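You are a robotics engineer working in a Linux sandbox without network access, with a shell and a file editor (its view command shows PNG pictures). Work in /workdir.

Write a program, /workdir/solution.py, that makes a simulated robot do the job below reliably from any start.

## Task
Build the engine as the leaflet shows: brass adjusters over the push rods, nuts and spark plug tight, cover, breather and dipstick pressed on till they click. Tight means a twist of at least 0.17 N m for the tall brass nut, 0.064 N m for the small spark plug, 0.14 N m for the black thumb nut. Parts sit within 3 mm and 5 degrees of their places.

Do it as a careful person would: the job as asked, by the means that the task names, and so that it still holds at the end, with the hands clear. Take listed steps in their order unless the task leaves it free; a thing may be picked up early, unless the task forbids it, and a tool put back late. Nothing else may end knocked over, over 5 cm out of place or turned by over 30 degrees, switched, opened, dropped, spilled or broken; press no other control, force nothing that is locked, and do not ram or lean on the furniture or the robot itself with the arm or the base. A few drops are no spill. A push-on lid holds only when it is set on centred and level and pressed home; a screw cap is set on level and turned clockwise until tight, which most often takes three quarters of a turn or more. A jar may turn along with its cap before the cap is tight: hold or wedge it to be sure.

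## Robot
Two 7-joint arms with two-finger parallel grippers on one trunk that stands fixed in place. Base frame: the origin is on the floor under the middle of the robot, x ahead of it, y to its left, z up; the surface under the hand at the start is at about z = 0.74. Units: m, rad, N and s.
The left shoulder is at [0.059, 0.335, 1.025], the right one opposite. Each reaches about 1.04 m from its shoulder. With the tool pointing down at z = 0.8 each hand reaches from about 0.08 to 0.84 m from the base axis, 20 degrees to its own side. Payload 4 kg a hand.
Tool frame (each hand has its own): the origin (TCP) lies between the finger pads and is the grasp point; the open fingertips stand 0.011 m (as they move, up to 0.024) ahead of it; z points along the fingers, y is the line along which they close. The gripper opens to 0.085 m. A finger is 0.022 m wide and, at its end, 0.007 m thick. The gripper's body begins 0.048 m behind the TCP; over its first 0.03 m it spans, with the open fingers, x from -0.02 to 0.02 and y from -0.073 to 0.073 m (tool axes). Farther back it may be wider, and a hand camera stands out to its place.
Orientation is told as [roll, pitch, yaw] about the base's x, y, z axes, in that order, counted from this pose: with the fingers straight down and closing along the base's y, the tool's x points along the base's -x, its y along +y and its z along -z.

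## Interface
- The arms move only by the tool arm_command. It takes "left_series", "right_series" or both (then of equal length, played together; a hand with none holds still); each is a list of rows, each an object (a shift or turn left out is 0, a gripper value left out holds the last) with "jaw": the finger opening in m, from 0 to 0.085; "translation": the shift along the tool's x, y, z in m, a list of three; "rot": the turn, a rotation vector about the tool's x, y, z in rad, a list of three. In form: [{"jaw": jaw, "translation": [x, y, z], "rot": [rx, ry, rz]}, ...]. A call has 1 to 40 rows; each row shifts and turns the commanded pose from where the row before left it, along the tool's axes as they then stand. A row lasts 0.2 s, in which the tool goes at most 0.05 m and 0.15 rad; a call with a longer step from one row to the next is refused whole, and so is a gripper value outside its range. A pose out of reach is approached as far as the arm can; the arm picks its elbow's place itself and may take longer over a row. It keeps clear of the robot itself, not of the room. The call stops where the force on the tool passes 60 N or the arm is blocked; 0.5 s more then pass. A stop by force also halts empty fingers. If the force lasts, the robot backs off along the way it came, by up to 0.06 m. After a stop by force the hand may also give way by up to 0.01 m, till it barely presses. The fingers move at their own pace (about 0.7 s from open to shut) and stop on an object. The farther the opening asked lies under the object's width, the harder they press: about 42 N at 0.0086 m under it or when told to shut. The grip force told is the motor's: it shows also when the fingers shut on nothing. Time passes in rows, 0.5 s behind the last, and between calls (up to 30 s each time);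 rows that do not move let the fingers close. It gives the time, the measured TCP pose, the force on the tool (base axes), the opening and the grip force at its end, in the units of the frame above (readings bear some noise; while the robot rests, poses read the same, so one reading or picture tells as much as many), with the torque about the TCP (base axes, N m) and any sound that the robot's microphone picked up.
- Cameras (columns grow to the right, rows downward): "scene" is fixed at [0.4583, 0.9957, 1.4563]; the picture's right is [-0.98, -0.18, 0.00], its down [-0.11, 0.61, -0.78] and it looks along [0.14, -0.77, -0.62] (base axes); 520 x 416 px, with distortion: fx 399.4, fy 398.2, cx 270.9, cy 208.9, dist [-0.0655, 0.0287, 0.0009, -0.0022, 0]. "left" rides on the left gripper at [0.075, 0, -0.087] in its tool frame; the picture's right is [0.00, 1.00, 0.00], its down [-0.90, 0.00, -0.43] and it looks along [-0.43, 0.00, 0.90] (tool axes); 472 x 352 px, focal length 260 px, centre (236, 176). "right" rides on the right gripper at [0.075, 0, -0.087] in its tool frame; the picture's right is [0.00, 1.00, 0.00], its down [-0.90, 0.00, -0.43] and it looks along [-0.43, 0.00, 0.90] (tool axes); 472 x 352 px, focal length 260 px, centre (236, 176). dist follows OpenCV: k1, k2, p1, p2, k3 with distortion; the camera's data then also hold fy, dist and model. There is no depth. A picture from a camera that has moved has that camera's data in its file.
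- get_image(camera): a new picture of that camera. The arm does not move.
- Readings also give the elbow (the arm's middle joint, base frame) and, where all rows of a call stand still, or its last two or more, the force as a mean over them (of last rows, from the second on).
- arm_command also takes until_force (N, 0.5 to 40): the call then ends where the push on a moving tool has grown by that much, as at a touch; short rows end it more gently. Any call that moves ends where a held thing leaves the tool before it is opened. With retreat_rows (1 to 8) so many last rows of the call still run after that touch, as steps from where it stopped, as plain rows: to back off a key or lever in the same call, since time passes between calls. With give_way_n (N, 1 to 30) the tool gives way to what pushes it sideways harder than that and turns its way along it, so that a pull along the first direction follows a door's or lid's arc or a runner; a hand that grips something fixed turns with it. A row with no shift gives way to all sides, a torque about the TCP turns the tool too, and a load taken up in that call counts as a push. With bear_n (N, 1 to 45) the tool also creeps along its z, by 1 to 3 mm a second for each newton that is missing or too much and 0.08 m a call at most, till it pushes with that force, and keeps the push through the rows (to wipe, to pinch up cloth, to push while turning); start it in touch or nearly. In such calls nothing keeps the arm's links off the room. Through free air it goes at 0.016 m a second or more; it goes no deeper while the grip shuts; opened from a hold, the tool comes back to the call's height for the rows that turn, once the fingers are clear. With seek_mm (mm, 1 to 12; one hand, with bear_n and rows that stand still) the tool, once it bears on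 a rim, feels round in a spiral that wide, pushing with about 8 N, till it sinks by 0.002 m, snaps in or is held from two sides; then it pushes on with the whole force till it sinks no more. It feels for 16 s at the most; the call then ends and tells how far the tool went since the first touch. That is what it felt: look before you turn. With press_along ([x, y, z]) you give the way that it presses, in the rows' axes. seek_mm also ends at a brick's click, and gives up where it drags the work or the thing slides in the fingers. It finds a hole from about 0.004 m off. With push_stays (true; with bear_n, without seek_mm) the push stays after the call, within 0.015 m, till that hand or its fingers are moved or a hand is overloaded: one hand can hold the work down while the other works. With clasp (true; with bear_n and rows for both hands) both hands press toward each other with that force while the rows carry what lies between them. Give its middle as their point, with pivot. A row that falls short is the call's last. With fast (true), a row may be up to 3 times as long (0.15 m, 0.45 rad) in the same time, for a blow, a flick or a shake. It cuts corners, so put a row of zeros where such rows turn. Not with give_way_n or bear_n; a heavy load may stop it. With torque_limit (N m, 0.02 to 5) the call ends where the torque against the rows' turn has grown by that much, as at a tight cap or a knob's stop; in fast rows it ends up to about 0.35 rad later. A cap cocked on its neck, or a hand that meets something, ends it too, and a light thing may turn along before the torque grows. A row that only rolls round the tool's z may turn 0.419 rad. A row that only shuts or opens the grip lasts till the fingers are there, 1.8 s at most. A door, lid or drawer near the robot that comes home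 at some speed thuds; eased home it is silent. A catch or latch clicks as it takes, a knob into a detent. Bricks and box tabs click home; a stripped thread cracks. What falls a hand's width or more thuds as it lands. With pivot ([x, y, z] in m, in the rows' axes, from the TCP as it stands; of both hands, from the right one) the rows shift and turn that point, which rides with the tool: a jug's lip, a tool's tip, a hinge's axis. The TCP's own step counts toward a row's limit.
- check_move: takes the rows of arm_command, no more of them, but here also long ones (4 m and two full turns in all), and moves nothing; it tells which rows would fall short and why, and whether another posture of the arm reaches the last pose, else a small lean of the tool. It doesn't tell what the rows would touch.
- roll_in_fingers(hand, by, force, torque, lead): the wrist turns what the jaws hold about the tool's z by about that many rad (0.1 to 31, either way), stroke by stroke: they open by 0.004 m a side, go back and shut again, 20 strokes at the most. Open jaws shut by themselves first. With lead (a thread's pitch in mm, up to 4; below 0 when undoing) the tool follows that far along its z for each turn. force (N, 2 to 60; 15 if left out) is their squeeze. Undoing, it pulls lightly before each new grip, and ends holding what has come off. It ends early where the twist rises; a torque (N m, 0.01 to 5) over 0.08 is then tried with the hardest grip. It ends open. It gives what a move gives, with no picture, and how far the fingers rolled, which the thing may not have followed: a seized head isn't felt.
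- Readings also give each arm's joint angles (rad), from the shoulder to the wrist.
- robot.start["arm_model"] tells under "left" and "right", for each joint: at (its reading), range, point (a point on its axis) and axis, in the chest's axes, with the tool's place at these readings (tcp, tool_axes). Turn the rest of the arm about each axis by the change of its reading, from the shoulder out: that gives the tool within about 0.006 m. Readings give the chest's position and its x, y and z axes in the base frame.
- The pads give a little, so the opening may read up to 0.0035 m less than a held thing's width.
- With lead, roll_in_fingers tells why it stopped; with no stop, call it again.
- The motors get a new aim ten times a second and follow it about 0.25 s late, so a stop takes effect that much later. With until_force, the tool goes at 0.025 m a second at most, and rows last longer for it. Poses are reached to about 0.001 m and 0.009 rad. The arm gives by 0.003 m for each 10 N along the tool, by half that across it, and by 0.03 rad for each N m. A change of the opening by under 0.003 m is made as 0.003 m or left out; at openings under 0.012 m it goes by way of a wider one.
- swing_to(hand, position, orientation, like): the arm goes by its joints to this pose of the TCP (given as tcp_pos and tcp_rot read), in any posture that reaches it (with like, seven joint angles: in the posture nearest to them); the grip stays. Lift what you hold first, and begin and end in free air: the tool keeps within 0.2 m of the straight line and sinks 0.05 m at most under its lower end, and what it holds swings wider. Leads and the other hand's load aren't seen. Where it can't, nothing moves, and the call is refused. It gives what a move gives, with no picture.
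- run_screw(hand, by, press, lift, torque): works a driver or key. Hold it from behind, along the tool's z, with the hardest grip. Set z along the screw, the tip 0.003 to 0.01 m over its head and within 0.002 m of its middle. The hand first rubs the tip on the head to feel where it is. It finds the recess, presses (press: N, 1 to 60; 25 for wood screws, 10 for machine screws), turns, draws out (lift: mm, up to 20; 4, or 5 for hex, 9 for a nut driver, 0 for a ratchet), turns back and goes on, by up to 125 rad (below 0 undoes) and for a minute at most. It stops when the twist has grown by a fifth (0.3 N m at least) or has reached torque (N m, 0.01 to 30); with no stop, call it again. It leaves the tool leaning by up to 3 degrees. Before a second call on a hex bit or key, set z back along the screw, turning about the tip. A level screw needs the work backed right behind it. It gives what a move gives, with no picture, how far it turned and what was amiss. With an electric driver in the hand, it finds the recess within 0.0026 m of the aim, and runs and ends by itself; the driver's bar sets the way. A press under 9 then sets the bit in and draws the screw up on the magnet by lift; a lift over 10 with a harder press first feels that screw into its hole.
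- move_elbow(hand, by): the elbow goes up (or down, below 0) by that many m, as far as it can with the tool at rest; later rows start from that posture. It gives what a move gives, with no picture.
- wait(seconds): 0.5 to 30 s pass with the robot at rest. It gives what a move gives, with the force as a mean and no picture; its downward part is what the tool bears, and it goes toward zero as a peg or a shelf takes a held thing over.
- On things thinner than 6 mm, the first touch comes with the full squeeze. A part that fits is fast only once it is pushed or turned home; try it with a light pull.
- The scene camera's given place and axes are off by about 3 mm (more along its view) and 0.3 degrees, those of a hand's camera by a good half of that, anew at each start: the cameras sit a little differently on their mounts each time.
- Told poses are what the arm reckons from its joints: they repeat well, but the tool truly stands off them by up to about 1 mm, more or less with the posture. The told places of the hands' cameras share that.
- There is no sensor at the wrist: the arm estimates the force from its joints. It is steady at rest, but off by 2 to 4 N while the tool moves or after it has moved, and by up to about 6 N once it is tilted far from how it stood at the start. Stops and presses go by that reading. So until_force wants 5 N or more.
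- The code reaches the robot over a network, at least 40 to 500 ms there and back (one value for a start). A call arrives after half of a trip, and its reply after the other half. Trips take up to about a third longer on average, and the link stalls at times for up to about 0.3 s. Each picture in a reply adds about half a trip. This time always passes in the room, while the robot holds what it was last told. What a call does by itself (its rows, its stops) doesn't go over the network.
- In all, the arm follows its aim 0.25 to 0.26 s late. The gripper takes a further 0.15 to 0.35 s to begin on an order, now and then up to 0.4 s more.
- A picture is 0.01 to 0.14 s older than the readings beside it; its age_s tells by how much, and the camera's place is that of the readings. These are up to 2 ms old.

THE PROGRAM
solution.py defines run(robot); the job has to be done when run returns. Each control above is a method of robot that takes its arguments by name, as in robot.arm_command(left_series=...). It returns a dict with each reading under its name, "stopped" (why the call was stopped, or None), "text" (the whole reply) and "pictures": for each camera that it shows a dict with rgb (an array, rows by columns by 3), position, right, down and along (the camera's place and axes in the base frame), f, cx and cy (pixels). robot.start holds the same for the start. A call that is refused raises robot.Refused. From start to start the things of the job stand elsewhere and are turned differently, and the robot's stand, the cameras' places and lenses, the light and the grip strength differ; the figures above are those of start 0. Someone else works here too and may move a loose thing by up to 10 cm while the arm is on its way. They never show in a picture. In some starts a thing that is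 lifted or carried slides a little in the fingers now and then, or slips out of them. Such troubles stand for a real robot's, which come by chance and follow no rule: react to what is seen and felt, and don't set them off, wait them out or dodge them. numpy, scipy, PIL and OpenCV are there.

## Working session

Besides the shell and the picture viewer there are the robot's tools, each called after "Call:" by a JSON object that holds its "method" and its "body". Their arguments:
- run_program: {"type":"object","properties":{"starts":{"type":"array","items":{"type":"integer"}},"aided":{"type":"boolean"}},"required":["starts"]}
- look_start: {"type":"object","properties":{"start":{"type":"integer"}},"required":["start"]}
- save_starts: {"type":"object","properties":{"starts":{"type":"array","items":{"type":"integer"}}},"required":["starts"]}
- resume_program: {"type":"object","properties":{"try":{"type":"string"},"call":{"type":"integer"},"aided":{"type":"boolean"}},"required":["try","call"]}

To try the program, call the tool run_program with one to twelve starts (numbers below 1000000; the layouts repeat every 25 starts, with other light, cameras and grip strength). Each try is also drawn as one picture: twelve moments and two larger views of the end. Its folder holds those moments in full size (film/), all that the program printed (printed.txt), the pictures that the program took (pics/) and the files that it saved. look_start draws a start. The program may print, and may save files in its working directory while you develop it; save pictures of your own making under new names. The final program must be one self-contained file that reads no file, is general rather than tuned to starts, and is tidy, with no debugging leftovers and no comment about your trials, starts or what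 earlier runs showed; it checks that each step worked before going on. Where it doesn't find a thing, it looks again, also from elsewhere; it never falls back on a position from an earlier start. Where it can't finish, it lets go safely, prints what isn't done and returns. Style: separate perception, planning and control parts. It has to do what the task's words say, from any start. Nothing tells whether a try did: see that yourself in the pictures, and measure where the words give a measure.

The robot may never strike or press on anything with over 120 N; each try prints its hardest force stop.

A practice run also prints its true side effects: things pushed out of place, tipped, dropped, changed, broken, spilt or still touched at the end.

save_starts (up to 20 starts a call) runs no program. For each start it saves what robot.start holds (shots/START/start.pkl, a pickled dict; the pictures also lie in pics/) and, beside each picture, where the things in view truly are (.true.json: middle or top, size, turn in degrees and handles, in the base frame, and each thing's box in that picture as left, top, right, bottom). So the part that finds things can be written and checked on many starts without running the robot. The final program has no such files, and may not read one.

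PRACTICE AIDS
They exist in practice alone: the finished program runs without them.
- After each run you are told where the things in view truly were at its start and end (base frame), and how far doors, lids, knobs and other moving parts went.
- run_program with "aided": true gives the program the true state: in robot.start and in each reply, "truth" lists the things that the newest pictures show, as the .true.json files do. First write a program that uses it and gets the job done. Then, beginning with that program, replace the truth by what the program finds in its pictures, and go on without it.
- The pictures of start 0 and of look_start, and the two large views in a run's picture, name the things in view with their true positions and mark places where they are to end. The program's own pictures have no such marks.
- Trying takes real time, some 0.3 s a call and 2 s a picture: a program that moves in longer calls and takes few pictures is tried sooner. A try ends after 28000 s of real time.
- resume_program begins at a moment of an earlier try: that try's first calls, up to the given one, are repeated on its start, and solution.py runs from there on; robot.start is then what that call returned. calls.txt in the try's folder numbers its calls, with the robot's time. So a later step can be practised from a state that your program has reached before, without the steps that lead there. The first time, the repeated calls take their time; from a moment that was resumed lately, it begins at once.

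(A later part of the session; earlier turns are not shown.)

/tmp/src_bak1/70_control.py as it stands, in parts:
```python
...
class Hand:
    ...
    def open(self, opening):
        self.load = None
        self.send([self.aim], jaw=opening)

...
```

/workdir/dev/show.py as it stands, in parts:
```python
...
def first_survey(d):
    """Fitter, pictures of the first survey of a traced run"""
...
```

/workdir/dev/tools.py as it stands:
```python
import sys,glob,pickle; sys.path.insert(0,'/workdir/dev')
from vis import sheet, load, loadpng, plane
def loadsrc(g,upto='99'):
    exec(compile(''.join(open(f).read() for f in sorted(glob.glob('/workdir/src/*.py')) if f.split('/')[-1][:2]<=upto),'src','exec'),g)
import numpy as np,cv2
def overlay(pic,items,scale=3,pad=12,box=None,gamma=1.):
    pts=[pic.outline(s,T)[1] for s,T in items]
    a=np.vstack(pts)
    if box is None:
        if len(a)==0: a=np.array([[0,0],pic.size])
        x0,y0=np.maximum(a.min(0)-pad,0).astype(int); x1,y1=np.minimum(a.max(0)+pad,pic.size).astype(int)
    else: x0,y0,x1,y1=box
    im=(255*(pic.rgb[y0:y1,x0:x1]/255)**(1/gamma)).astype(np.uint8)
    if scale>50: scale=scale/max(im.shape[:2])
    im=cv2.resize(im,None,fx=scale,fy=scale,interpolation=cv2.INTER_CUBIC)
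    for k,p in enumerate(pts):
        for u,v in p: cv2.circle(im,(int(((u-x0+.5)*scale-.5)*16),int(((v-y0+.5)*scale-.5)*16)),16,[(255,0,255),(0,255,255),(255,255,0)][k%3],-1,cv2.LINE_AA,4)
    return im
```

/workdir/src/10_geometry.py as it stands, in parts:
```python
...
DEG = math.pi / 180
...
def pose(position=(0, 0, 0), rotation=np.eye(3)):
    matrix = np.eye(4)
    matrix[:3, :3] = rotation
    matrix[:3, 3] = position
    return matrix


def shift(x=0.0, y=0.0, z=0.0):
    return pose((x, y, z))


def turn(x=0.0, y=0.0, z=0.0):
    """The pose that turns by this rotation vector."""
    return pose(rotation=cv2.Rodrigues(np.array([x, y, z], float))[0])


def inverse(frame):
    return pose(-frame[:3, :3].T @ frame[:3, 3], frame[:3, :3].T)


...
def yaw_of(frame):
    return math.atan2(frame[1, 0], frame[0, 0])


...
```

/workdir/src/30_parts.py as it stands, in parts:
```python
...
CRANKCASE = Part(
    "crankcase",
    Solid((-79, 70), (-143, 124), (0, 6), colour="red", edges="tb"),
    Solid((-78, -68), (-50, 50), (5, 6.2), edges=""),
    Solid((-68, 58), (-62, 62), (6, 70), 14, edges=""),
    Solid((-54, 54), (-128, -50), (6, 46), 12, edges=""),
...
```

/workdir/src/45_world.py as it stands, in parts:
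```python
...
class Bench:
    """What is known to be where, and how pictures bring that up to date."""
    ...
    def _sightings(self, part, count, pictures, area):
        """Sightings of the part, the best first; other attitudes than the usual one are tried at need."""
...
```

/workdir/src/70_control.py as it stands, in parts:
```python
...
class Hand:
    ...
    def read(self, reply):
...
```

Call:
{"method": "run_program", "body": {"starts": [0,126,202,204], "aided": true}}

```text
start 0: the program ran to its end; ended at 378 s after 190 calls; force stops 0; side effects: none; picture: runs/046_start0/film.png
truly, at the start (base frame, m): cam follower middle [0.645, -0.145, 0.754], turned 8.0 degrees; push rod middle [0.7, -0.241, 0.791], turned -90.0 degrees; push rod middle [0.7, -0.283, 0.791], turned -90.0 degrees; yellow base gasket middle [0.696, 0.338, 0.753], turned -87.0 degrees; cylinder barrel middle [0.387, 0.252, 0.768], turned 81.0 degrees; copper head gasket middle [0.702, 0.474, 0.753], turned -94.0 degrees; finned cylinder head middle [0.385, 0.512, 0.774], turned 133.0 degrees; rocker assembly middle [0.574, -0.331, 0.756], turned -54.0 degrees; tall brass nut middle [0.588, -0.218, 0.751], turned 94.0 degrees; tall brass nut middle [0.744, -0.042, 0.751], turned -145.0 degrees; tall brass nut middle [0.636, -0.405, 0.751], turned -138.0 degrees; tall brass nut middle [0.738, 0.092, 0.751], turned -175.0 degrees; small spark plug middle [0.7, -0.199, 0.78], turned -90.0 degrees; black thumb nut middle [0.715, 0.002, 0.747], turned -7.0 degrees; red rocker cover middle [0.836, -0.054, 0.762], turned 60.0 degrees; blue breather middle [0.414, -0.179, 0.754], turned -19.0 degrees
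truly, at the end (base frame, m): cam follower middle [0.527, 0.111, 0.817], turned 148.0 degrees; push rod middle [0.7, -0.241, 0.791], turned -90.0 degrees; push rod middle [0.7, -0.283, 0.791], turned -90.0 degrees; yellow base gasket middle [0.696, 0.338, 0.753], turned -87.0 degrees; cylinder barrel middle [0.387, 0.252, 0.768], turned 81.0 degrees; copper head gasket middle [0.702, 0.474, 0.753], turned -94.0 degrees; finned cylinder head middle [0.385, 0.512, 0.774], turned 133.0 degrees; rocker assembly middle [0.574, -0.331, 0.756], turned -54.0 degrees; tall brass nut middle [0.588, -0.218, 0.751], turned 94.0 degrees; tall brass nut middle [0.744, -0.042, 0.751], turned -145.0 degrees; tall brass nut middle [0.636, -0.405, 0.751], turned -138.0 degrees; tall brass nut middle [0.738, 0.092, 0.751], turned -175.0 degrees; small spark plug middle [0.7, -0.199, 0.78], turned -90.0 degrees; black thumb nut middle [0.715, 0.002, 0.747], turned -7.0 degrees; red rocker cover middle [0.836, -0.054, 0.762], turned 60.0 degrees
cam follower: the cam follower slipped out
cam follower: there is no room to grip the cam follower
cam follower: no cam follower is in sight and within reach
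cam follower: the cam follower is not where it was
.py", line 1738, in call
    reply = getattr(self.robot, control)(**arguments)
  File "solution.py", line 2332, in call
    if not globals().get('REPLAY') and (_S['n'] > globals().get('CALLS', 2500) or _tm.time() - _S['t0'] > globals().get('LIMIT', 3300)): raise RuntimeError('dev cap reached')
                                                                                                                                         ^^^^^^^^^^^^^^^^^^^^^^^^^^^^^^^^^^^^^
RuntimeError: dev cap reached

start 126: the program ran to its end; ended at 238 s after 107 calls; force stops 0; side effects: none; picture: runs/046_start126/film.png
truly, at the start (base frame, m): cam follower middle [0.648, -0.217, 0.754], turned 9.0 degrees; push rod middle [0.7, -0.241, 0.791], turned -90.0 degrees; cam follower middle [0.74, 0.196, 0.754], turned -102.0 degrees; push rod middle [0.7, -0.283, 0.791], turned -90.0 degrees; yellow base gasket middle [0.7, 0.332, 0.753], turned -88.0 degrees; cylinder barrel middle [0.487, 0.361, 0.768], turned -121.0 degrees; copper head gasket middle [0.704, 0.472, 0.753], turned -91.0 degrees; finned cylinder head middle [0.462, 0.539, 0.774], turned -134.0 degrees; rocker assembly middle [0.483, -0.374, 0.756], turned -62.0 degrees; tall brass nut middle [0.416, -0.081, 0.751], turned -108.0 degrees; tall brass nut middle [0.387, 0.012, 0.751], turned -93.0 degrees; tall brass nut middle [0.484, -0.306, 0.751], turned 19.0 degrees; tall brass nut middle [0.683, 0.067, 0.751], turned -27.0 degrees; small spark plug middle [0.7, -0.199, 0.78], turned -90.0 degrees; black thumb nut middle [0.558, -0.292, 0.747], turned -102.0 degrees; red rocker cover middle [0.814, -0.315, 0.762], turned -142.0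 degrees
truly, at the end (base frame, m): cam follower middle [0.527, 0.11, 0.817], turned 32.0 degrees; push rod middle [0.7, -0.241, 0.791], turned -90.0 degrees; cam follower middle [0.527, 0.089, 0.817], turned -143.0 degrees; push rod middle [0.7, -0.283, 0.791], turned -90.0 degrees; yellow base gasket middle [0.7, 0.332, 0.753], turned -88.0 degrees; cylinder barrel middle [0.487, 0.361, 0.768], turned -121.0 degrees; copper head gasket middle [0.704, 0.472, 0.753], turned -91.0 degrees; finned cylinder head middle [0.462, 0.539, 0.774], turned -134.0 degrees; tall brass nut middle [0.416, -0.081, 0.751], turned -108.0 degrees; tall brass nut middle [0.387, 0.012, 0.751], turned -93.0 degrees; tall brass nut middle [0.484, -0.306, 0.751], turned 19.0 degrees; tall brass nut middle [0.683, 0.067, 0.751], turned -27.0 degrees; red rocker cover middle [0.814, -0.315, 0.762], turned -142.0 degrees; blue breather middle [0.482, -0.185, 0.754], turned -2.0 degrees; yellow dipstick middle [0.553, -0.206, 0.749], turned 26.0 degrees
Stopped: practice stop. Not done: base gasket.

start 202: the program ran to its end; ended at 209 s after 104 calls; force stops 0; side effects: none; picture: runs/046_start202/film.png
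truly, at the start (base frame, m): cam follower middle [0.511, -0.269, 0.754], turned 109.0 degrees; push rod middle [0.75, -0.291, 0.791], turned -90.0 degrees; cam follower middle [0.803, -0.062, 0.754], turned -166.0 degrees; push rod middle [0.75, -0.333, 0.791], turned -90.0 degrees; yellow base gasket middle [0.75, 0.282, 0.753], turned -88.0 degrees; cylinder barrel middle [0.549, 0.309, 0.768], turned 88.0 degrees; copper head gasket middle [0.75, 0.418, 0.753], turned -93.0 degrees; finned cylinder head middle [0.558, 0.472, 0.774], turned -98.0 degrees; rocker assembly middle [0.551, -0.158, 0.756], turned 129.0 degrees; tall brass nut middle [0.545, -0.404, 0.751], turned 136.0 degrees; tall brass nut middle [0.524, -0.062, 0.751], turned 5.0 degrees; tall brass nut middle [0.487, -0.121, 0.751], turned -4.0 degrees; tall brass nut middle [0.683, -0.318, 0.751], turned 153.0 degrees; small spark plug middle [0.75, -0.249, 0.78], turned -90.0 degrees; black thumb nut middle [0.592, -0.302, 0.747], turned 74.0 degrees; red rocker cover middle [0.902, -0.37, 0.762], turned -19.0 degrees
truly, at the end (base frame, m): cam follower middle [0.577, 0.039, 0.817], turned -175.0 degrees; push rod middle [0.75, -0.291, 0.791], turned -90.0 degrees; cam follower middle [0.577, 0.06, 0.817], turned 163.0 degrees; push rod middle [0.75, -0.333, 0.791], turned -90.0 degrees; yellow base gasket middle [0.75, 0.282, 0.753], turned -88.0 degrees; cylinder barrel middle [0.549, 0.309, 0.768], turned 88.0 degrees; copper head gasket middle [0.75, 0.418, 0.753], turned -93.0 degrees; rocker assembly middle [0.551, -0.158, 0.756], turned 129.0 degrees; tall brass nut middle [0.545, -0.404, 0.751], turned 136.0 degrees; tall brass nut middle [0.524, -0.062, 0.751], turned 5.0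 degrees; tall brass nut middle [0.487, -0.121, 0.751], turned -4.0 degrees; tall brass nut middle [0.683, -0.318, 0.751], turned 153.0 degrees; small spark plug middle [0.75, -0.249, 0.78], turned -90.0 degrees; black thumb nut middle [0.592, -0.302, 0.747], turned 74.0 degrees; red rocker cover middle [0.902, -0.37, 0.762], turned -19.0 degrees; blue breather middle [0.691, -0.146, 0.754], turned -107.0 degrees
Stopped: practice stop. Not done: base gasket.

start 204: the program ran to its end; ended at 194 s after 102 calls; force stops 0; side effects: none; picture: runs/046_start204/film.png
truly, at the start (base frame, m): cam follower middle [0.657, -0.052, 0.754], turned -143.0 degrees; push rod middle [0.75, -0.191, 0.791], turned -90.0 degrees; cam follower middle [0.485, -0.022, 0.754], turned -90.0 degrees; push rod middle [0.75, -0.233, 0.791], turned -90.0 degrees; yellow base gasket middle [0.75, 0.382, 0.753], turned -88.0 degrees; cylinder barrel middle [0.599, 0.353, 0.768], turned -153.0 degrees; copper head gasket middle [0.755, 0.525, 0.753], turned -93.0 degrees; finned cylinder head middle [0.6, 0.548, 0.774], turned -123.0 degrees; rocker assembly middle [0.579, -0.128, 0.756], turned -141.0 degrees; tall brass nut middle [0.792, 0.093, 0.751], turned 41.0 degrees; tall brass nut middle [0.365, -0.12, 0.751], turned 131.0 degrees; tall brass nut middle [0.436, -0.323, 0.751], turned 62.0 degrees; tall brass nut middle [0.623, -0.281, 0.751], turned -129.0 degrees; small spark plug middle [0.75, -0.149, 0.78], turned -90.0 degrees; black thumb nut middle [0.449, 0.09, 0.747], turned -152.0 degrees; red rocker cover middle [0.514, -0.215, 0.762], turned -164.0 degrees
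truly, at the end (base frame, m): cam follower middle [0.577, 0.139, 0.817], turned -148.0 degrees; push rod middle [0.75, -0.191, 0.791], turned -90.0 degrees; cam follower middle [0.577, 0.161, 0.817], turned -60.0 degrees; push rod middle [0.75, -0.233, 0.791], turned -90.0 degrees; cylinder barrel middle [0.599, 0.353, 0.768], turned -153.0 degrees; copper head gasket middle [0.755, 0.525, 0.753], turned -93.0 degrees; finned cylinder head middle [0.6, 0.548, 0.774], turned -123.0 degrees; rocker assembly middle [0.579, -0.128, 0.756], turned -141.0 degrees; tall brass nut middle [0.792, 0.093, 0.751], turned 41.0 degrees; tall brass nut middle [0.365, -0.12, 0.751], turned 131.0 degrees; tall brass nut middle [0.436, -0.323, 0.751], turned 62.0 degrees; tall brass nut middle [0.623, -0.281, 0.751], turned -129.0 degrees; small spark plug middle [0.75, -0.149, 0.78], turned -90.0 degrees; black thumb nut middle [0.449, 0.09, 0.747], turned -152.0 degrees; red rocker cover middle [0.514, -0.215, 0.762], turned -164.0 degrees; blue breather middle [0.748, 0.0, 0.754], turned -125.0 degrees
Stopped: practice stop. Not done: base gasket.
```

```bash
cd /workdir; cut -c1-230 runs/046_start0/log.txt | grep -v Traceback | head -70
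```

```text
   0     0 swing_home right
   1     5 swing_home left
   2    10  survey 
   9    24      ! move_elbow ['by 0.07']
  15    32   calibrate -> mount [-1.1 -1.1 -3.2](0.0 0.0 0.1) told [1.4 -0.6 -0.2](0.0 0.0 0.0)
  35    63   calibrate -> mount [1.0 -1.6 -0.5](0.1 -0.1 -0.1) told [0.1 1.7 -0.7](0.0 0.0 0.0)
  48   122  refine -> crankcase by [0.7 0.5 0. ] 
  48   122 get_acquainted -> crankcase [570.2 100.0 740.0]; leaflet [808.3 334.2 741.0]; rack [699.8 -219.2 740.0]; gasket rest [700.3 406.8 740.0]; base gasket [702.2 337.8 752.0]; head gasket [708.0 473.3 752.0]; barrel [379.7 2
  48   122 fit ===== 0 cam follower
  48   122   choose -> cam follower right [636.2 -142.9 777.7]165/30 > [519.0 108.2 848.7]-165/30 final c1.7 w12 p14,9
  53   134   review -> cam follower lead 1.00 moved [-0.8  0.5  0. ] 0deg score 0.62 T[-1.4  0.4  0. ] tilt 0/0
  53   134   review -> dipstick lead 1.00 moved [-1.1  1.   0. ] 2deg score 0.80 
  53   134   pick_up cam follower right [635.4 -142.4 777.7]165/30 > [518.7 110.4 848.7]-180/30 final c1.6 w12 p14,9
  56   137    review -> cam follower lead 1.00 moved [ 1.3 -0.4  0. ] 0deg score 0.72 T[-0.1  0.   0. ] tilt 0/0
  56   137    refine -> cam follower by [ 0.2 -0.1  0. ] T[ 0. -0.  0.] tilt 0/0
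  61   147    grasp -> w 11.8 off [34.8 0.3 -61.3](0.1 0.0 0.1)
  61   147   insert 
  63   150       ! arm_command ['stopped in row 8 (right hand): the held thing left the tool; the commanded pose is now the measured one']
  63   150     TROUBLE in _fly Trouble the cam follower slipped out
  66   153   take_stock [568.6  22.3 740. ] h0 ['cam follower']
  66   153    search -> cam follower [696.5 -37.1 740.0] tilt 0 T[0.5 4.9 8. ] tilt 90/0
  75   168    reconsider -> True cam follower [710.8 -42.0 745.8] moved [ 0.3 -5.2 -8.2] score 0.63 T[ 0.8 -0.3 -0.2] tilt 90/90
  75   168   choose -> cam follower right [682.2 -42.6 767.4]1/-30 > [335.3 84.7 768.6]-45/60 aside c8.9 w12 p9,14
  78   173   review -> cam follower lead 1.00 moved [-0.  -0.5  0. ] 1deg score 0.63 T[ 0.8 -0.8 -0.2] tilt 90/90
  78   173   pick_up cam follower right [682.2 -43.4 767.4]2/-30 > [335.3 84.7 768.6]-45/60 aside c9.0 w12 p9,14
  81   176    review -> cam follower lead 1.00 moved [-0.  -0.2  0. ] 1deg score 0.65 T[ 0.7 -1.1 -0.2] tilt 90/90
  81   176    refine -> cam follower by [ 0.1 -0.1  0. ] T[ 0.8 -1.1 -0.2] tilt 90/90
  86   186    grasp -> w 11.8 off [-34.5 0.3 -60.4](-0.1 -0.1 -0.0)
  86   186   set_down [320.0 100.0 740.0](0.0 0.0 0.0)
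  92   200   choose -> cam follower left [326.0 106.0 777.7]45/30 > [518.7 110.4 848.7]-180/30 final c1.8 w12 p14,9
  93   203      ! move_elbow ['by 0.08']
  98   216   review -> cam follower lead 1.00 moved [-0.6  1.1  0. ] 0deg score 0.63 T[-0.6  0.1  0. ] tilt 0/0
  98   216   pick_up cam follower right [325.4 95.1 777.7]-45/30 > [519.0 108.2 848.7]-165/30 final c1.8 w12 p14,9
 103   228    review -> cam follower lead 1.00 moved [ 1.1 -0.6  0. ] 0deg score 0.85 T[ 0.5 -0.6  0. ] tilt 0/0
 103   228    refine -> cam follower by [-0.4  0.1  0. ] T[ 0.1 -0.4  0. ] tilt 0/0
 108   239    grasp -> w 11.5 off [35.1 -0.1 -61.2](0.2 -0.1 -0.0)
 108   239   insert 
 111   243    sight_load -> 0.46/1.00 mid [ 1.  -0.  -0.1] turn [0. 0. 0.] T[-0.2 -0.   6.4] tilt 0/0
 111   243    drift -> crankcase [-0.7  0.3  0.7] -0.05deg
 115   249    gauge -> rim off 5.4
 115   249    ease_in mouth [517.3 108.2 863.6]-165/30 depth 10.2
 118   254    ease_in -> True at [ 0.8 -0.1] rel bottom -0.7
 121   257   drift -> crankcase [-0.6  0.3  0.7] -0.01deg
 121   257   sight_at -> cam follower 0.61 (0.38/1.00) off [-0.5 0.2 0.8](0.0 -0.1 -0.0) T[-0.4 -0.3  0.8] tilt 1/0
 121   257  is_in_place -> True
 121   257 fit ===== 1 cam follower
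 121   257   choose -> cam follower right [476.0 52.6 774.0]180/45 > [409.7 -16.8 774.0]-60/45 aside c12.2 w12 p5,14
 125   262   review -> cam follower lead 1.00 moved [ 1.5 10.2  0. ] 0deg score 0.51 T[-30.  -48.2 -63. ] tilt 1/0
 125   262   TROUBLE in carry Trouble there is no room to grip the cam follower
 125   262    TROUBLE in choose Trouble no cam follower is in sight and within reach
 126   270      ! move_elbow ['by 0.05']
 129   272   take_stock [497.   62.8 740. ] h0 ['cam follower']
 129   272    search -> cam follower [627.2 -13.5 745.8] tilt 90 T[  9.2  -7.4 -14.2] tilt 0/90
 138   285    reconsider -> False cam follower [627.2 -13.5 745.8] moved [0. 0. 0.] score 0.00 T[  9.2  -7.4 -14.2] tilt 0/90
 143   300   take_stock [497.   62.8 740. ] h0 ['cam follower']
 143   300    review -> brass nut lead 1.00 moved [0.  0.5 0. ] 7deg score 0.71 T[ 1.4  1.7 -0.3] tilt 90/76
 143   300    search -> cam follower [496.1 47.0 740.0] tilt 0 T[-30.9 -64.  -63. ] tilt 1/0
 152   310    reconsider -> True cam follower [496.1 47.0 740.0] moved [0. 0. 0.] score 0.53 T[-30.9 -64.  -63. ] tilt 1/0
 152   310   choose -> cam follower left [485.2 44.0 782.2]15/-15 > [516.3 86.5 853.2]15/-15 final c7.2 w12 p5,5
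 155   313   review -> cam follower None moved [0. 0. 0.] 0deg score 0.00 T[-30.9 -64.  -63. ] tilt 1/0
 155   313   TROUBLE in carry Trouble the cam follower is not where it was
 160   326   take_stock [496.1  47.  740. ] h0 ['cam follower']
 160   326    search -> cam follower [621.3 -14.8 745.8] tilt 90 T[  3.1  -5.4 -14.2] tilt 0/90
 169   334    reconsider -> False cam follower [621.3 -14.8 745.8] moved [0. 0. 0.] score 0.00 T[  3.1  -5.4 -14.2] tilt 0/90
 169   334    search -> cam follower [562.7 -87.2 740.0] tilt 0 T[-69.3 -80.2  -6. ] tilt 0/0
 178   347    reconsider -> False cam follower [562.7 -87.2 740.0] moved [0. 0. 0.] score 0.03 T[-69.3 -80.2  -6. ] tilt 0/0
 183   360   take_stock [496.1  47.  740. ] h0 ['cam follower']
 183   360    review -> barrel lead 1.00 moved [-0.8  3.3  0. ] 1deg score 0.82 T[-1.2  3.   0. ] tilt 0/0
 183   360    search -> cam follower [368.1 168.3 740.0] tilt 0 T[-158.9   57.3  -63. ] tilt 1/0
  File "solution.py", line 2384, in run
```

```bash
cd /workdir; cut -c1-200 runs/046_start126/log.txt | head -40; grep -o 'engine .*' runs/046_start*/log.txt; paste <(head -75 runs/045_start126/calls.txt) <(head -75 runs/046_start126/calls.txt) | awk '{print $1,$2,$4,"|",$6,$8}' | tr '\n' ';'
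```

```text
   0     0 swing_home right
   1     5 swing_home left
   2    10  survey 
   9    25      ! move_elbow ['by 0.07']
  15    33   calibrate -> mount [1.0 -0.1 3.0](-0.0 -0.1 -0.1) told [1.4 -0.4 -0.4](0.0 0.0 0.0)
  35    67   calibrate -> mount [0.6 -0.1 0.1](-0.0 0.0 -0.0) told [0.2 1.5 -0.8](0.0 0.0 0.0)
  48   129  refine -> crankcase by [-0.4 -0.8  0. ] 
  48   129 get_acquainted -> crankcase [570.3 100.1 740.0]; leaflet [785.3 205.6 741.0]; rack [701.0 -218.7 740.0]; gasket rest [701.0 396.2 740.0]; base gasket [708.4 333.0 752.0]; head gasket [712.7
  48   129 fit ===== 0 cam follower
  48   129   choose -> cam follower right [642.2 -212.0 777.7]150/30 > [519.1 108.4 848.7]-165/30 final c1.7 w12 p14,9
  53   141   review -> cam follower lead 1.00 moved [ 0.1 -0.3  0. ] 0deg score 0.57 T[1.7 0.5 0. ] tilt 0/0
  53   141    refine -> spark plug by [-0.9 -0.7  0. ] T[0.2 0.6 0. ] tilt 0/0
  53   141    refine -> push rod by [ 0. -0.  0.] T[0.2 0.6 0. ] tilt 0/0
  53   141   pick_up cam follower right [642.3 -212.3 777.7]150/30 > [518.8 110.6 848.7]180/30 final c1.6 w12 p14,9
  56   144    review -> cam follower lead 1.00 moved [-1.4 -0.2  0. ] 0deg score 0.81 T[0.3 0.3 0. ] tilt 0/0
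  56   144    refine -> cam follower by [0.2 0.  0. ] T[0.5 0.3 0. ] tilt 0/0
  61   155    grasp -> w 12.1 off [34.6 0.1 -60.9](0.1 -0.1 -0.3)
  61   155   insert 
  64   159    sight_load -> 0.44/1.00 mid [ 0.6  0.  -0.3] turn [-0.  0. -0.] T[ 0.7  0.2 -0.2] tilt 0/0
  64   159    drift -> crankcase [-0.4  0.4  0.1] 0.09deg
  69   168    gauge -> rim off 0.1
  69   168    ease_in mouth [518.5 111.0 857.3]-180/30 depth 9.8
  72   173    ease_in -> True at [ 0.6 -0.2] rel bottom 0.3
  75   177   drift -> crankcase [-0.2  0.4  0.2] 0.11deg
  75   177   sight_at -> cam follower 0.56 (0.32/1.00) off [1.2 -0.0 0.0](-0.0 0.1 -0.0) T[1.5 0.6 0. ] tilt 1/0
  75   177  is_in_place -> True
  75   177 fit ===== 1 cam follower
  75   177   choose -> cam follower left [740.6 196.3 780.0]150/0 > [527.3 89.6 851.0]105/0 final c3.4 w12 p14,5
  82   193   review -> cam follower lead 1.00 moved [-0.7  0.1  0. ] 0deg score 0.69 T[-0.   0.4  0. ] tilt 0/0
  82   193   pick_up cam follower left [740.0 196.4 780.0]150/0 > [527.3 89.6 851.0]105/0 final c3.4 w12 p14,5
  85   197    review -> cam follower lead 1.00 moved [ 0.1 -0.5  0. ] 0deg score 0.73 T[ 0.1 -0.   0. ] tilt 0/0
  85   197    refine -> cam follower by [ 0.1 -0.   0. ] T[ 0.2 -0.1  0. ] tilt 0/0
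  90   208    grasp -> w 12.1 off [-0.6 0.5 -70.0](0.2 0.0 0.2)
  90   208   insert 
  93   212    sight_load -> 0.38/1.00 mid [0.1 0.  0.1] turn [ 0. -0.  0.] T[-0.2 -0.1  0.2] tilt 0/0
  93   212    drift -> crankcase [-0.2  0.3  0.3] -0.05deg
  98   220    gauge -> rim off -0.6
  98   220    ease_in mouth [527.1 90.1 860.1]105/0 depth 15.3
 101   226    ease_in -> True at [ 0.2 -0.6] rel bottom 0.5
 104   230   drift -> crankcase [-0.1  0.2  0.4] -0.05deg
runs/046_start0/log.txt:engine [570.2 100.0 740.0](0.0 0.0 0.1) missing []
runs/046_start126/log.txt:engine [570.3 100.1 740.0](0.0 0.0 -0.0) missing []
runs/046_start202/log.txt:engine [620.2 50.2 740.0](0.0 0.0 0.0) missing []
runs/046_start204/log.txt:engine [620.1 150.3 740.0](0.0 0.0 0.1) missing []
1 4.8 swing_to | 4.8 swing_to;2 9.9 swing_to | 9.9 swing_to;3 10.3 check_move | 10.3 check_move;4 15.7 arm_command | 15.7 arm_command;5 16.1 get_image | 16.1 get_image;6 16.6 check_move | 16.5 check_move;7 21.9 arm_command | 21.8 arm_command;8 22.2 get_image | 22.1 get_image;9 24.9 move_elbow | 24.8 move_elbow;10 25.3 check_move | 25.1 check_move;11 28.7 arm_command | 28.5 arm_command;12 29.0 get_image | 28.8 get_image;13 29.5 check_move | 29.5 check_move;14 32.9 arm_command | 32.7 arm_command;15 33.2 get_image | 33.0 get_image;16 34.5 check_move | 34.1 check_move;17 39.9 arm_command | 39.5 arm_command;18 40.2 check_move | 39.8 check_move;19 44.9 arm_command | 44.5 arm_command;20 45.2 get_image | 44.8 get_image;21 45.7 check_move | 45.3 check_move;22 51.5 arm_command | 51.0 arm_command;23 51.8 get_image | 51.3 get_image;24 52.3 check_move | 51.8 check_move;25 55.5 arm_command | 55.0 arm_command;26 55.8 get_image | 55.2 get_image;27 56.2 check_move | 55.7 check_move;28 59.3 arm_command | 58.8 arm_command;29 59.6 get_image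 | 59.0 get_image;30 60.1 check_move | 59.6 check_move;31 63.2 arm_command | 62.7 arm_command;32 63.5 get_image | 63.0 get_image;33 64.0 check_move | 63.5 check_move;34 67.5 arm_command | 66.9 arm_command;35 67.8 get_image | 67.3 get_image;36 98.2 check_move | 97.8 check_move;37 104.1 arm_command | 103.6 arm_command;38 104.4 check_move | 104.0 check_move;39 111.0 arm_command | 110.6 arm_command;40 111.3 get_image | 111.0 get_image;41 111.8 check_move | 111.4 check_move;42 118.5 arm_command | 118.0 arm_command;43 118.8 check_move | 118.4 check_move;44 124.4 arm_command | 124.0 arm_command;45 124.7 get_image | 124.3 get_image;46 125.2 check_move | 124.8 check_move;47 129.1 arm_command | 128.7 arm_command;48 129.4 get_image | 129.0 get_image;49 130.4 check_move | 129.9 check_move;50 135.6 arm_command | 135.2 arm_command;51 135.9 check_move | 135.5 check_move;52 141.1 arm_command | 140.7 arm_command;53 141.4 get_image | 141.0 get_image;54 142.3 check_move | 141.7 check_move;55 145.1 arm_command | 144.4 arm_command;56 145.5 get_image | 144.7 get_image;57 146.9 arm_command | 146.2 arm_command;58 150.3 arm_command | 149.6 arm_command;59 151.9 arm_command | 151.2 arm_command;60 153.3 arm_command | 152.6 arm_command;61 155.5 arm_command | 154.8 arm_command;62 155.8 check_move | 155.1 check_move;63 160.1 arm_command | 159.3 arm_command;64 160.3 get_image | 159.5 get_image;65 161.8 arm_command | 161.0 arm_command;66 163.2 arm_command | 162.5 arm_command;67 165.7 arm_command | 164.9 arm_command;68 167.4 arm_command | 166.8 arm_command;69 168.6 arm_command | 167.9 arm_command;70 169.8 arm_command | 169.2 arm_command;71 170.8 arm_command | 170.3 arm_command;72 172.9 arm_command | 173.1 arm_command;73 174.5 arm_command | 174.5 arm_command;74 175.9 arm_command | 176.7 arm_command;75 178.2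 arm_command | 177.0 get_image;
```

```bash
cd /workdir; cat > solution.py <<'E'
import numpy as np, pickle
def run(robot):
    s=robot.start
    print(s['text'][:1500])
    o=robot.get_image(camera='right')
    for t in o['truth']: print(t)
    pickle.dump((s,o),open('probe.pkl','wb'))
E
```

```text
(no output)
```

Call:
{"method": "resume_program", "body": {"try": "045_start126", "call": 73, "aided": true}}

```text
start 126: the program ran to its end; ended at 175 s after 1 calls; force stops 0; side effects: te tappet is still touched; picture: runs/047_start126/film.png
truly, at the start (base frame, m): cam follower middle [0.648, -0.217, 0.754], turned 9.0 degrees; push rod middle [0.7, -0.241, 0.791], turned -90.0 degrees; cam follower middle [0.74, 0.196, 0.754], turned -102.0 degrees; push rod middle [0.7, -0.283, 0.791], turned -90.0 degrees; yellow base gasket middle [0.7, 0.332, 0.753], turned -88.0 degrees; cylinder barrel middle [0.487, 0.361, 0.768], turned -121.0 degrees; copper head gasket middle [0.704, 0.472, 0.753], turned -91.0 degrees; finned cylinder head middle [0.462, 0.539, 0.774], turned -134.0 degrees; rocker assembly middle [0.483, -0.374, 0.756], turned -62.0 degrees; tall brass nut middle [0.416, -0.081, 0.751], turned -108.0 degrees; tall brass nut middle [0.387, 0.012, 0.751], turned -93.0 degrees; tall brass nut middle [0.484, -0.306, 0.751], turned 19.0 degrees; tall brass nut middle [0.683, 0.067, 0.751], turned -27.0 degrees; small spark plug middle [0.7, -0.199, 0.78], turned -90.0 degrees; black thumb nut middle [0.558, -0.292, 0.747], turned -102.0 degrees; red rocker cover middle [0.814, -0.315, 0.762], turned -142.0 degrees
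truly, at the end (base frame, m): cam follower middle [0.527, 0.105, 0.834], turned 39.0 degrees; push rod middle [0.7, -0.241, 0.791], turned -90.0 degrees; cam follower middle [0.74, 0.196, 0.754], turned -102.0 degrees; push rod middle [0.7, -0.283, 0.791], turned -90.0 degrees; yellow base gasket middle [0.7, 0.332, 0.753], turned -88.0 degrees; cylinder barrel middle [0.487, 0.361, 0.768], turned -121.0 degrees; copper head gasket middle [0.704, 0.472, 0.753], turned -91.0 degrees; finned cylinder head middle [0.462, 0.539, 0.774], turned -134.0 degrees; tall brass nut middle [0.416, -0.081, 0.751], turned -108.0 degrees; tall brass nut middle [0.387, 0.012, 0.751], turned -93.0 degrees; tall brass nut middle [0.683, 0.067, 0.751], turned -27.0 degrees; small spark plug middle [0.7, -0.199, 0.78], turned -90.0 degrees; black thumb nut middle [0.558, -0.292, 0.747], turned -102.0 degrees; red rocker cover middle [0.814, -0.315, 0.762], turned -142.0 degrees; blue breather middle [0.482, -0.185, 0.754], turned -2.0 degrees; yellow dipstick middle [0.553, -0.206, 0.749], turned 26.0 degrees
1.0]]
stopped in row 4 (right hand): the force on the tool changed by as much as was asked; the commanded pose now lies on the row's line, as far along as the tool got
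{'name': 'cam follower', 'centre': [0.527, 0.105, 0.834], 'size': [0.012, 0.012, 0.028], 'yaw': 39.0, 'tilt': 1, 'foot_top_z': [0.82, 0.848]}
{'name': 'push rod', 'centre': [0.7, -0.241, 0.791], 'size': [0.006, 0.006, 0.092], 'yaw': -90.0, 'tilt': 0, 'foot_top_z': [0.745, 0.837]}
{'name': 'cam follower', 'centre': [0.74, 0.196, 0.754], 'size': [0.012, 0.012, 0.028], 'yaw': -102.0, 'tilt': 0, 'foot_top_z': [0.74, 0.768]}
{'name': 'push rod', 'centre': [0.7, -0.283, 0.791], 'size': [0.006, 0.006, 0.092], 'yaw': -90.0, 'tilt': 0, 'foot_top_z': [0.745, 0.837]}
{'name': 'yellow base gasket', 'centre': [0.7, 0.332, 0.753], 'size': [0.104, 0.106, 0.002], 'yaw': -88.0, 'tilt': 0, 'foot_top_z': [0.752, 0.753]}
{'name': 'cylinder barrel', 'centre': [0.487, 0.361, 0.768], 'size': [0.104, 0.106, 0.056], 'yaw': -121.0, 'tilt': 0, 'foot_top_z': [0.74, 0.796]}
{'name': 'copper head gasket', 'centre': [0.704, 0.472, 0.753], 'size': [0.104, 0.106, 0.002], 'yaw': -91.0, 'tilt': 0, 'foot_top_z': [0.752, 0.753]}
{'name': 'finned cylinder head', 'centre': [0.462, 0.539, 0.774], 'size': [0.104, 0.106, 0.069], 'yaw': -134.0, 'tilt': 0, 'foot_top_z': [0.74, 0.809]}
{'name': 'rocker assembly', 'centre': [0.483, -0.374, 0.756], 'size': [0.029, 0.049, 0.032], 'yaw': -62.0, 'tilt': 0, 'foot_top_z': [0.74, 0.772]}
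{'name': 'tall brass nut', 'centre': [0.416, -0.081, 0.751], 'size': [0.022, 0.022, 0.03], 'yaw': -108.0, 'tilt': 90, 'foot_top_z': [0.74, 0.762]}
{'name': 'tall brass nut', 'centre': [0.387, 0.012, 0.751], 'size': [0.022, 0.022, 0.03], 'yaw': -93.0, 'tilt': 90, 'foot_top_z': [0.74, 0.762]}
{'name': 'tall brass nut', 'centre': [0.484, -0.306, 0.751], 'size': [0.022, 0.022, 0.03], 'yaw': 19.0, 'tilt': 90, 'foot_top_z': [0.74, 0.762]}
{'name': 'tall brass nut', 'centre': [0.683, 0.067, 0.751], 'size': [0.022, 0.022, 0.03], 'yaw': -27.0, 'tilt': 90, 'foot_top_z': [0.74, 0.762]}
{'name': 'small spark plug', 'centre': [0.7, -0.199, 0.78], 'size': [0.018, 0.016, 0.066], 'yaw': -90.0, 'tilt': 0, 'foot_top_z': [0.747, 0.813]}
{'name': 'black thumb nut', 'centre': [0.558, -0.292, 0.747], 'size': [0.021, 0.021, 0.014], 'yaw': -102.0, 'tilt': 0, 'foot_top_z': [0.74, 0.754]}
{'name': 'red rocker cover', 'centre': [0.814, -0.315, 0.762], 'size': [0.048, 0.072, 0.044], 'yaw': -142.0, 'tilt': 0, 'foot_top_z': [0.74, 0.784]}
```

```bash
cd /workdir; ls runs/047_start126 runs/047_start126/pics | head -20; head -c 1300 runs/047_start126/printed.txt; ls runs/*/calls.pkl | tr '\n' ' '; cat dev/replay.py dev/truthlib.py
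```

```text
runs/047_start126:
calls.txt
film
film.png
pics
printed.txt
probe.pkl
solution.py

runs/047_start126/pics:
095_right.json
095_right.png
t: 174.5
left_tcp_pos: [0.419, 0.6795, 1.0007]
left_tcp_rot: [0.002, 0.0, 2.62]
left_contact_force: [-2.8, 2.7, 0.6]
left_wrist_torque: [-0.45, -0.36, -0.13]
left_grip_width: 0.0851
left_grasp_force: 0.0
left_joint angles: [-0.646, 0.492, 0.211, 1.36, -0.103, 1.302, 1.381]
left_elbow: [0.217, 0.4551, 1.395]
right_tcp_pos: [0.517, 0.1048, 0.857]
right_tcp_rot: [0.003, 0.523, -3.14]
right_contact_force: [0.2, -1.3, 1.0]
right_wrist_torque: [0.09, -0.07, 0.2]
right_grip_width: 0.0121
right_grasp_force: 36.7
right_joint angles: [1.185, 0.782, 0.38, 1.522, 0.288, 0.579, -1.168]
right_elbow: [0.1781, -0.056, 1.3221]
right joints allow a turn about the tool's z of: [2.967, -4.887]
chest position: [-0.0, 0.0001, 1.0248]
chest axes: [[1.0, 0.0, 0.0], [0.0, 1.0, 0.0], [0.0, 0.0, 1.0]]
stopped in row 4 (right hand): the force on the tool changed by as much as was asked; the commanded pose now lies on the row's line, as far along as the tool got
{'name': 'cam follower', 'centre': [0.527, 0.105, 0.834], 'size': [0.012, 0.012, 0.028], 'yaw': 39.0, 'tilt': 1, 'foot_top_z': [0.82, 0.848]}
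{'name': 'push rod', 'centre': [0.7, -0.241, 0.791], 'size': [0.006, 0.006, 0.092], 'yaw': -90.0, 'tilt': 0, 'foot_top_z': [0.745, 0.837]}
{'name': 'cam follower', 'centre': [0.74, 0.196, 0.754], 'size': [0.012runs/034_start25/calls.pkl runs/035_start0/calls.pkl runs/035_start102/calls.pkl runs/035_start104/calls.pkl runs/035_start106/calls.pkl runs/037_start0/calls.pkl runs/037_start106/calls.pkl runs/037_start107/calls.pkl runs/037_start111/calls.pkl runs/038_start0/calls.pkl runs/038_start101/calls.pkl runs/038_start106/calls.pkl runs/038_start111/calls.pkl runs/039_start103/calls.pkl runs/039_start105/calls.pkl runs/039_start108/calls.pkl runs/039_start110/calls.pkl runs/040_start102/calls.pkl runs/040_start107/calls.pkl runs/040_start109/calls.pkl runs/041_start103/calls.pkl runs/042_start103/calls.pkl runs/043_start134/calls.pkl runs/044_start152/calls.pkl runs/044_start154/calls.pkl runs/044_start157/calls.pkl runs/044_start160/calls.pkl runs/046_start0/calls.pkl runs/046_start126/calls.pkl runs/046_start202/calls.pkl runs/046_start204/calls.pkl """replay(run_dir, stop=n): runs the run's own solution.py against its recorded replies; returns globals"""
import sys,pickle,cv2,numpy as np
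sys.path.insert(0,'/workdir/dev')
from tools import *
def calls(d):
    f=open(f'/workdir/runs/{d}/calls.pkl','rb'); start=pickle.load(f); out=[]
    while True:
        try: out.append(pickle.load(f))
        except (EOFError,pickle.UnpicklingError): return start,out
def dec(o): return {**o,'pictures':{c:{**p,'rgb':cv2.imdecode(p['rgb'],1)} for c,p in o.get('pictures',{}).items()}}
class Stop(BaseException): pass
class Player:
    class Refused(Exception): pass
    def __init__(s,d,stop): s.start,s.c=calls(d); s.i=0; s.stop=stop
    def __getattr__(s,name):
        def call(**k):
            if s.i>=min(s.stop,len(s.c)): raise Stop()
            n,kk,o=s.c[s.i]; s.i+=1; assert n==name,(s.i,n,name)
            if 'refused' in o: raise s.Refused(o['refused'])
            return dec(o)
        return call
def replay(d,stop,hook=None,src=None):
    """runs the run's own program (or src) against the record up to call `stop`; returns its globals"""
    text=src or open(f'/workdir/runs/{d}/solution.py').read()
    g={'REPLAY':True,'LOGFILE':'/tmp/replay.log','__name__':'sol'}; import types; m=types.ModuleType('sol'); sys.modules['sol']=m; m.__dict__.update(g); g=m.__dict__
    exec(compile(text,'sol','exec'),g)
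    if hook: hook(g)
    try: g['run'](Player(d,stop))
    except Stop: pass
    return g
SH={'follower':(FOLLOWER,0),'base gasket':(BASE_GASKET,7),'head gasket':(HEAD_GASKET,7),'barrel':(BARREL,7),'cylinder head':(HEAD,7),'brass nut':(NUT,0),'plug':(SPARK_PLUG,0),'push rod':(PUSH_ROD,0),'rocker assembly':(ROCKER,.5),'thumb':(THUMB_NUT,0),'cover':(COVER,0),'dipstick':(DIPSTICK,0),'breather':(BREATHER,0)}
def true_things(lists):
    T={}
    for l in lists:
        for t in l or []:
            if not any(k[0]==t['name'] and np.linalg.norm(np.subtract(k[1],t['centre']))<.004 for k in T): T[(t['name'],tuple(t['centre']))]=t
    out=[]
    for t in T.values():
        k=[k for k in SH if k in t['name']]
        if not k: continue
        s,dx=SH[k[0]]
        if t['tilt']>45: P=shift(*t['centre'])@turn(z=t['yaw']*DEG)@turn(y=-90*DEG)@shift(*-s.middle)
        else: P=shift(*t['centre'][:2],t['foot_top_z'][0])@turn(z=(t['yaw']+90)*DEG)@shift(x=dx*MM)
        out.append((k[0],s,P))
    return out
def survey(s):
    st,v=pickle.load(open(f'/workdir/runs/033_start{s}/survey.pkl','rb'))
    return st,v,true_things([o['truth'] for o in v]+[st['truth']])
```

```bash
cd /workdir; cat > dev/t_engine.py <<'E'
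exec(open('/workdir/dev/show.py').read())
import time
def engine_truth(tt):
    plug=[P for k,s,P in tt if k=='plug'][0]; return np.round((plug[:2,3]-[.130,-.299])/.01)*.01
if __name__=='__main__':
  for d in sys.argv[1:]:
    f,pics,tt=first_survey(d); E=engine_truth(tt); b=f.bench; t0=time.time()
    S=b._sightings(CRANKCASE,1,pics,Bench.MAT)
    print(d,E,'%.0fs'%(time.time()-t0),' | '.join('%s %.1fdeg %.2f(%.2f/%.2f)'%((s.pose[:2,3]-E)*1e3,yaw_of(s.pose)/DEG,s.score,s.edges,s.colours) for s in S[:5]),len(S),flush=True)
E
python3 dev/t_engine.py 046_start126 046_start0 046_start202 046_start204 044_start152 044_start154 044_start157 044_start160
```

```text
046_start126 [0.6 0.1] 7s [0.7 0.8] 0.1deg 0.79(0.69/0.90) | [ 0.7 11.1] 0.4deg 0.48(0.29/0.77) | [2.2 1.3] 8.0deg 0.41(0.23/0.72) | [ 190.4 -506.4] -53.7deg 0.10(0.05/0.21) 4
046_start0 [0.6 0.1] 7s [-0.5 -0.5] -0.0deg 0.80(0.68/0.94) | [-0.5  0.3] 6.9deg 0.47(0.29/0.74) | [-9.9 -1.1] -179.8deg 0.44(0.33/0.58) | [ -9.3 176.2] 179.4deg 0.16(0.11/0.25) 4
046_start202 [0.6 0.1] 7s [-0.2  0.4] 0.1deg 0.81(0.70/0.95) | [ 374.2 -455. ] 71.0deg 0.27(0.21/0.35) | [ 364.6 -480.3] 52.3deg 0.19(0.10/0.36) | [ 378.4 -424.1] 87.2deg 0.18(0.15/0.22) 4
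046_start204 [0.6 0.1] 7s [0.2 0. ] -0.0deg 0.80(0.68/0.94) | [0.2 0. ] -0.0deg 0.80(0.68/0.94) | [-16.6 180.7] -175.0deg 0.21(0.08/0.53) | [-166.9 -318.1] -110.9deg 0.10(0.06/0.17) 4
044_start152 [0.6 0.1] 7s [ 0.6 -0.4] -0.1deg 0.80(0.68/0.93) | [ 404.6 -421.7] -106.0deg 0.28(0.16/0.49) | [ -7.4 180.6] 179.4deg 0.24(0.18/0.32) | [ 382.5 -426.7] 88.5deg 0.17(0.15/0.19) 4
044_start154 [0.6 0.1] 7s [ 1.3 -1. ] -0.1deg 0.80(0.69/0.93) | [ 1.3 -1. ] -0.1deg 0.80(0.69/0.93) | [-12.9 179.1] -176.5deg 0.24(0.11/0.50) | [-212.8 -374.9] -101.0deg 0.08(0.04/0.18) 4
044_start157 [0.6 0.1] 8s [ 0.7 -0.1] 0.0deg 0.76(0.66/0.88) | [-8.4 -0.4] -179.9deg 0.41(0.32/0.54) | [7.3 1.1] 9.5deg 0.38(0.21/0.69) | [ 17.7 -70. ] 17.3deg 0.19(0.09/0.40) 4
044_start160 [0.6 0.1] 8s [ 1.3 -1.5] -0.2deg 0.78(0.68/0.89) | [18.4  0.8] 16.2deg 0.30(0.15/0.59) | [-15.    6.8] -51.7deg 0.24(0.11/0.52) | [  99.1 -429.9] -42.2deg 0.18(0.09/0.36) 4
```

```bash
cd /workdir; diff /tmp/src_bak5/45_world.py src/45_world.py | head -120; python3 - <<'E'
exec(open('/workdir/dev/show.py').read())
P=shift(.7,-.2,.74)@turn(z=.0123)
for k in range(40):
    P=(turn(z=1e-4)@P@inverse(P))@P
    if k%8==7: print(k,np.linalg.det(P)-1)
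E
```

```text
35a36,43
> @dataclass
> class Area:
>     """Where to search: this far to each side of a middle, on the mat and on things up to this high."""
>     middle: np.ndarray
>     spans: tuple
>     height: float = 0.0
> 
> 
39c47
<     MIDDLE, SPANS = np.array([0.61, 0.05, TABLE]), (0.39, 0.68)
---
>     MAT = Area(np.array([0.61, 0.05]), (0.39, 0.68))
77c85
<     def search(self, pictures, around=MIDDLE, spans=SPANS):
---
>     def search(self, pictures, area=MAT):
82c90
<             for sighting in self._sightings(part, count, pictures, around, spans) if count else ():
---
>             for sighting in self._sightings(part, count, pictures, area) if count else ():
93c101
<     def _sightings(self, part, count, pictures, around, spans):
---
>     def _sightings(self, part, count, pictures, area):
97c105
<         spots, rests = self._spots(part, around, spans), self._rests(part)
---
>         spots, rests = self._spots(part, area, things), self._rests(part)
125,126c133,134
<         middle = apply(sighting.pose, part.middle)
<         if any(mirage.shape is part and mirage.distance(middle) < 5 * MM for mirage in self.mirages):
---
>         seen = Thing(part, sighting.pose)
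>         if any(map(seen.is_like, self.mirages)):
130c138
<         if not all_seen or any(thing.distance(middle) < 0.01 for thing in parts):
---
>         if not all_seen or any(thing.distance(seen.middle) < 0.01 for thing in parts):
136,145c144,150
<         x, y, _ = apply(sighting.pose, part.middle)
<         dismissals = sum(other.shape is part and other.distance([x, y, other.middle[2]]) < 5 * MM
<                          for other in self.dismissed)
<         return sighting.score - 0.15 * dismissals
< 
<     def _spots(self, part, around, spans, without=None):
<         """Places where the part could lie: on the mat, or on something hardly higher."""
<         spots = around + grid(spans, np.clip(part.radius / 7, 2.5 * MM, 12 * MM))
<         supports = [thing for thing in self.things(without)
<                     if thing.shape is not GASKET_REST and part not in self.FIXTURES]
---
>         return sighting.score - 0.15 * sum(map(Thing(part, sighting.pose).is_like, self.dismissed))
> 
>     def _spots(self, part, area, things):
>         """Places in the area where the part could lie between the things."""
>         spots = np.array([*area.middle[:2], TABLE]) + grid(area.spans, np.clip(part.radius / 7, 2.5 * MM, 12 * MM))
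>         supports = [thing for thing in things
>                     if part not in self.FIXTURES and (thing.shape is not GASKET_REST or part not in GASKETS)]
147c152,153
<         spots = spots[spots[:, 2] < TABLE + 7 * MM]
---
>         on_mat = (np.abs(spots[:, :2] - self.MAT.middle) <= self.MAT.spans).all(1)
>         spots = spots[on_mat & (spots[:, 2] < TABLE + area.height + MM)]
183c189
<         spots = self._spots(part, thing.middle, [0.01 + part.radius / 2] * 2, without=thing)
---
>         spots = self._spots(part, Area(thing.middle, (0.01 + part.radius / 2,) * 2, thing.lowest - TABLE), things)
7 5.03597163969971e-13
15 3.305563600619621e-09
23 2.168803678226361e-05
31 0.15291517116092468
39 -inf
numpy/linalg/_linalg.py:2431: RuntimeWarning: overflow encountered in det
  r = _umath_linalg.det(a, signature=signature)
```

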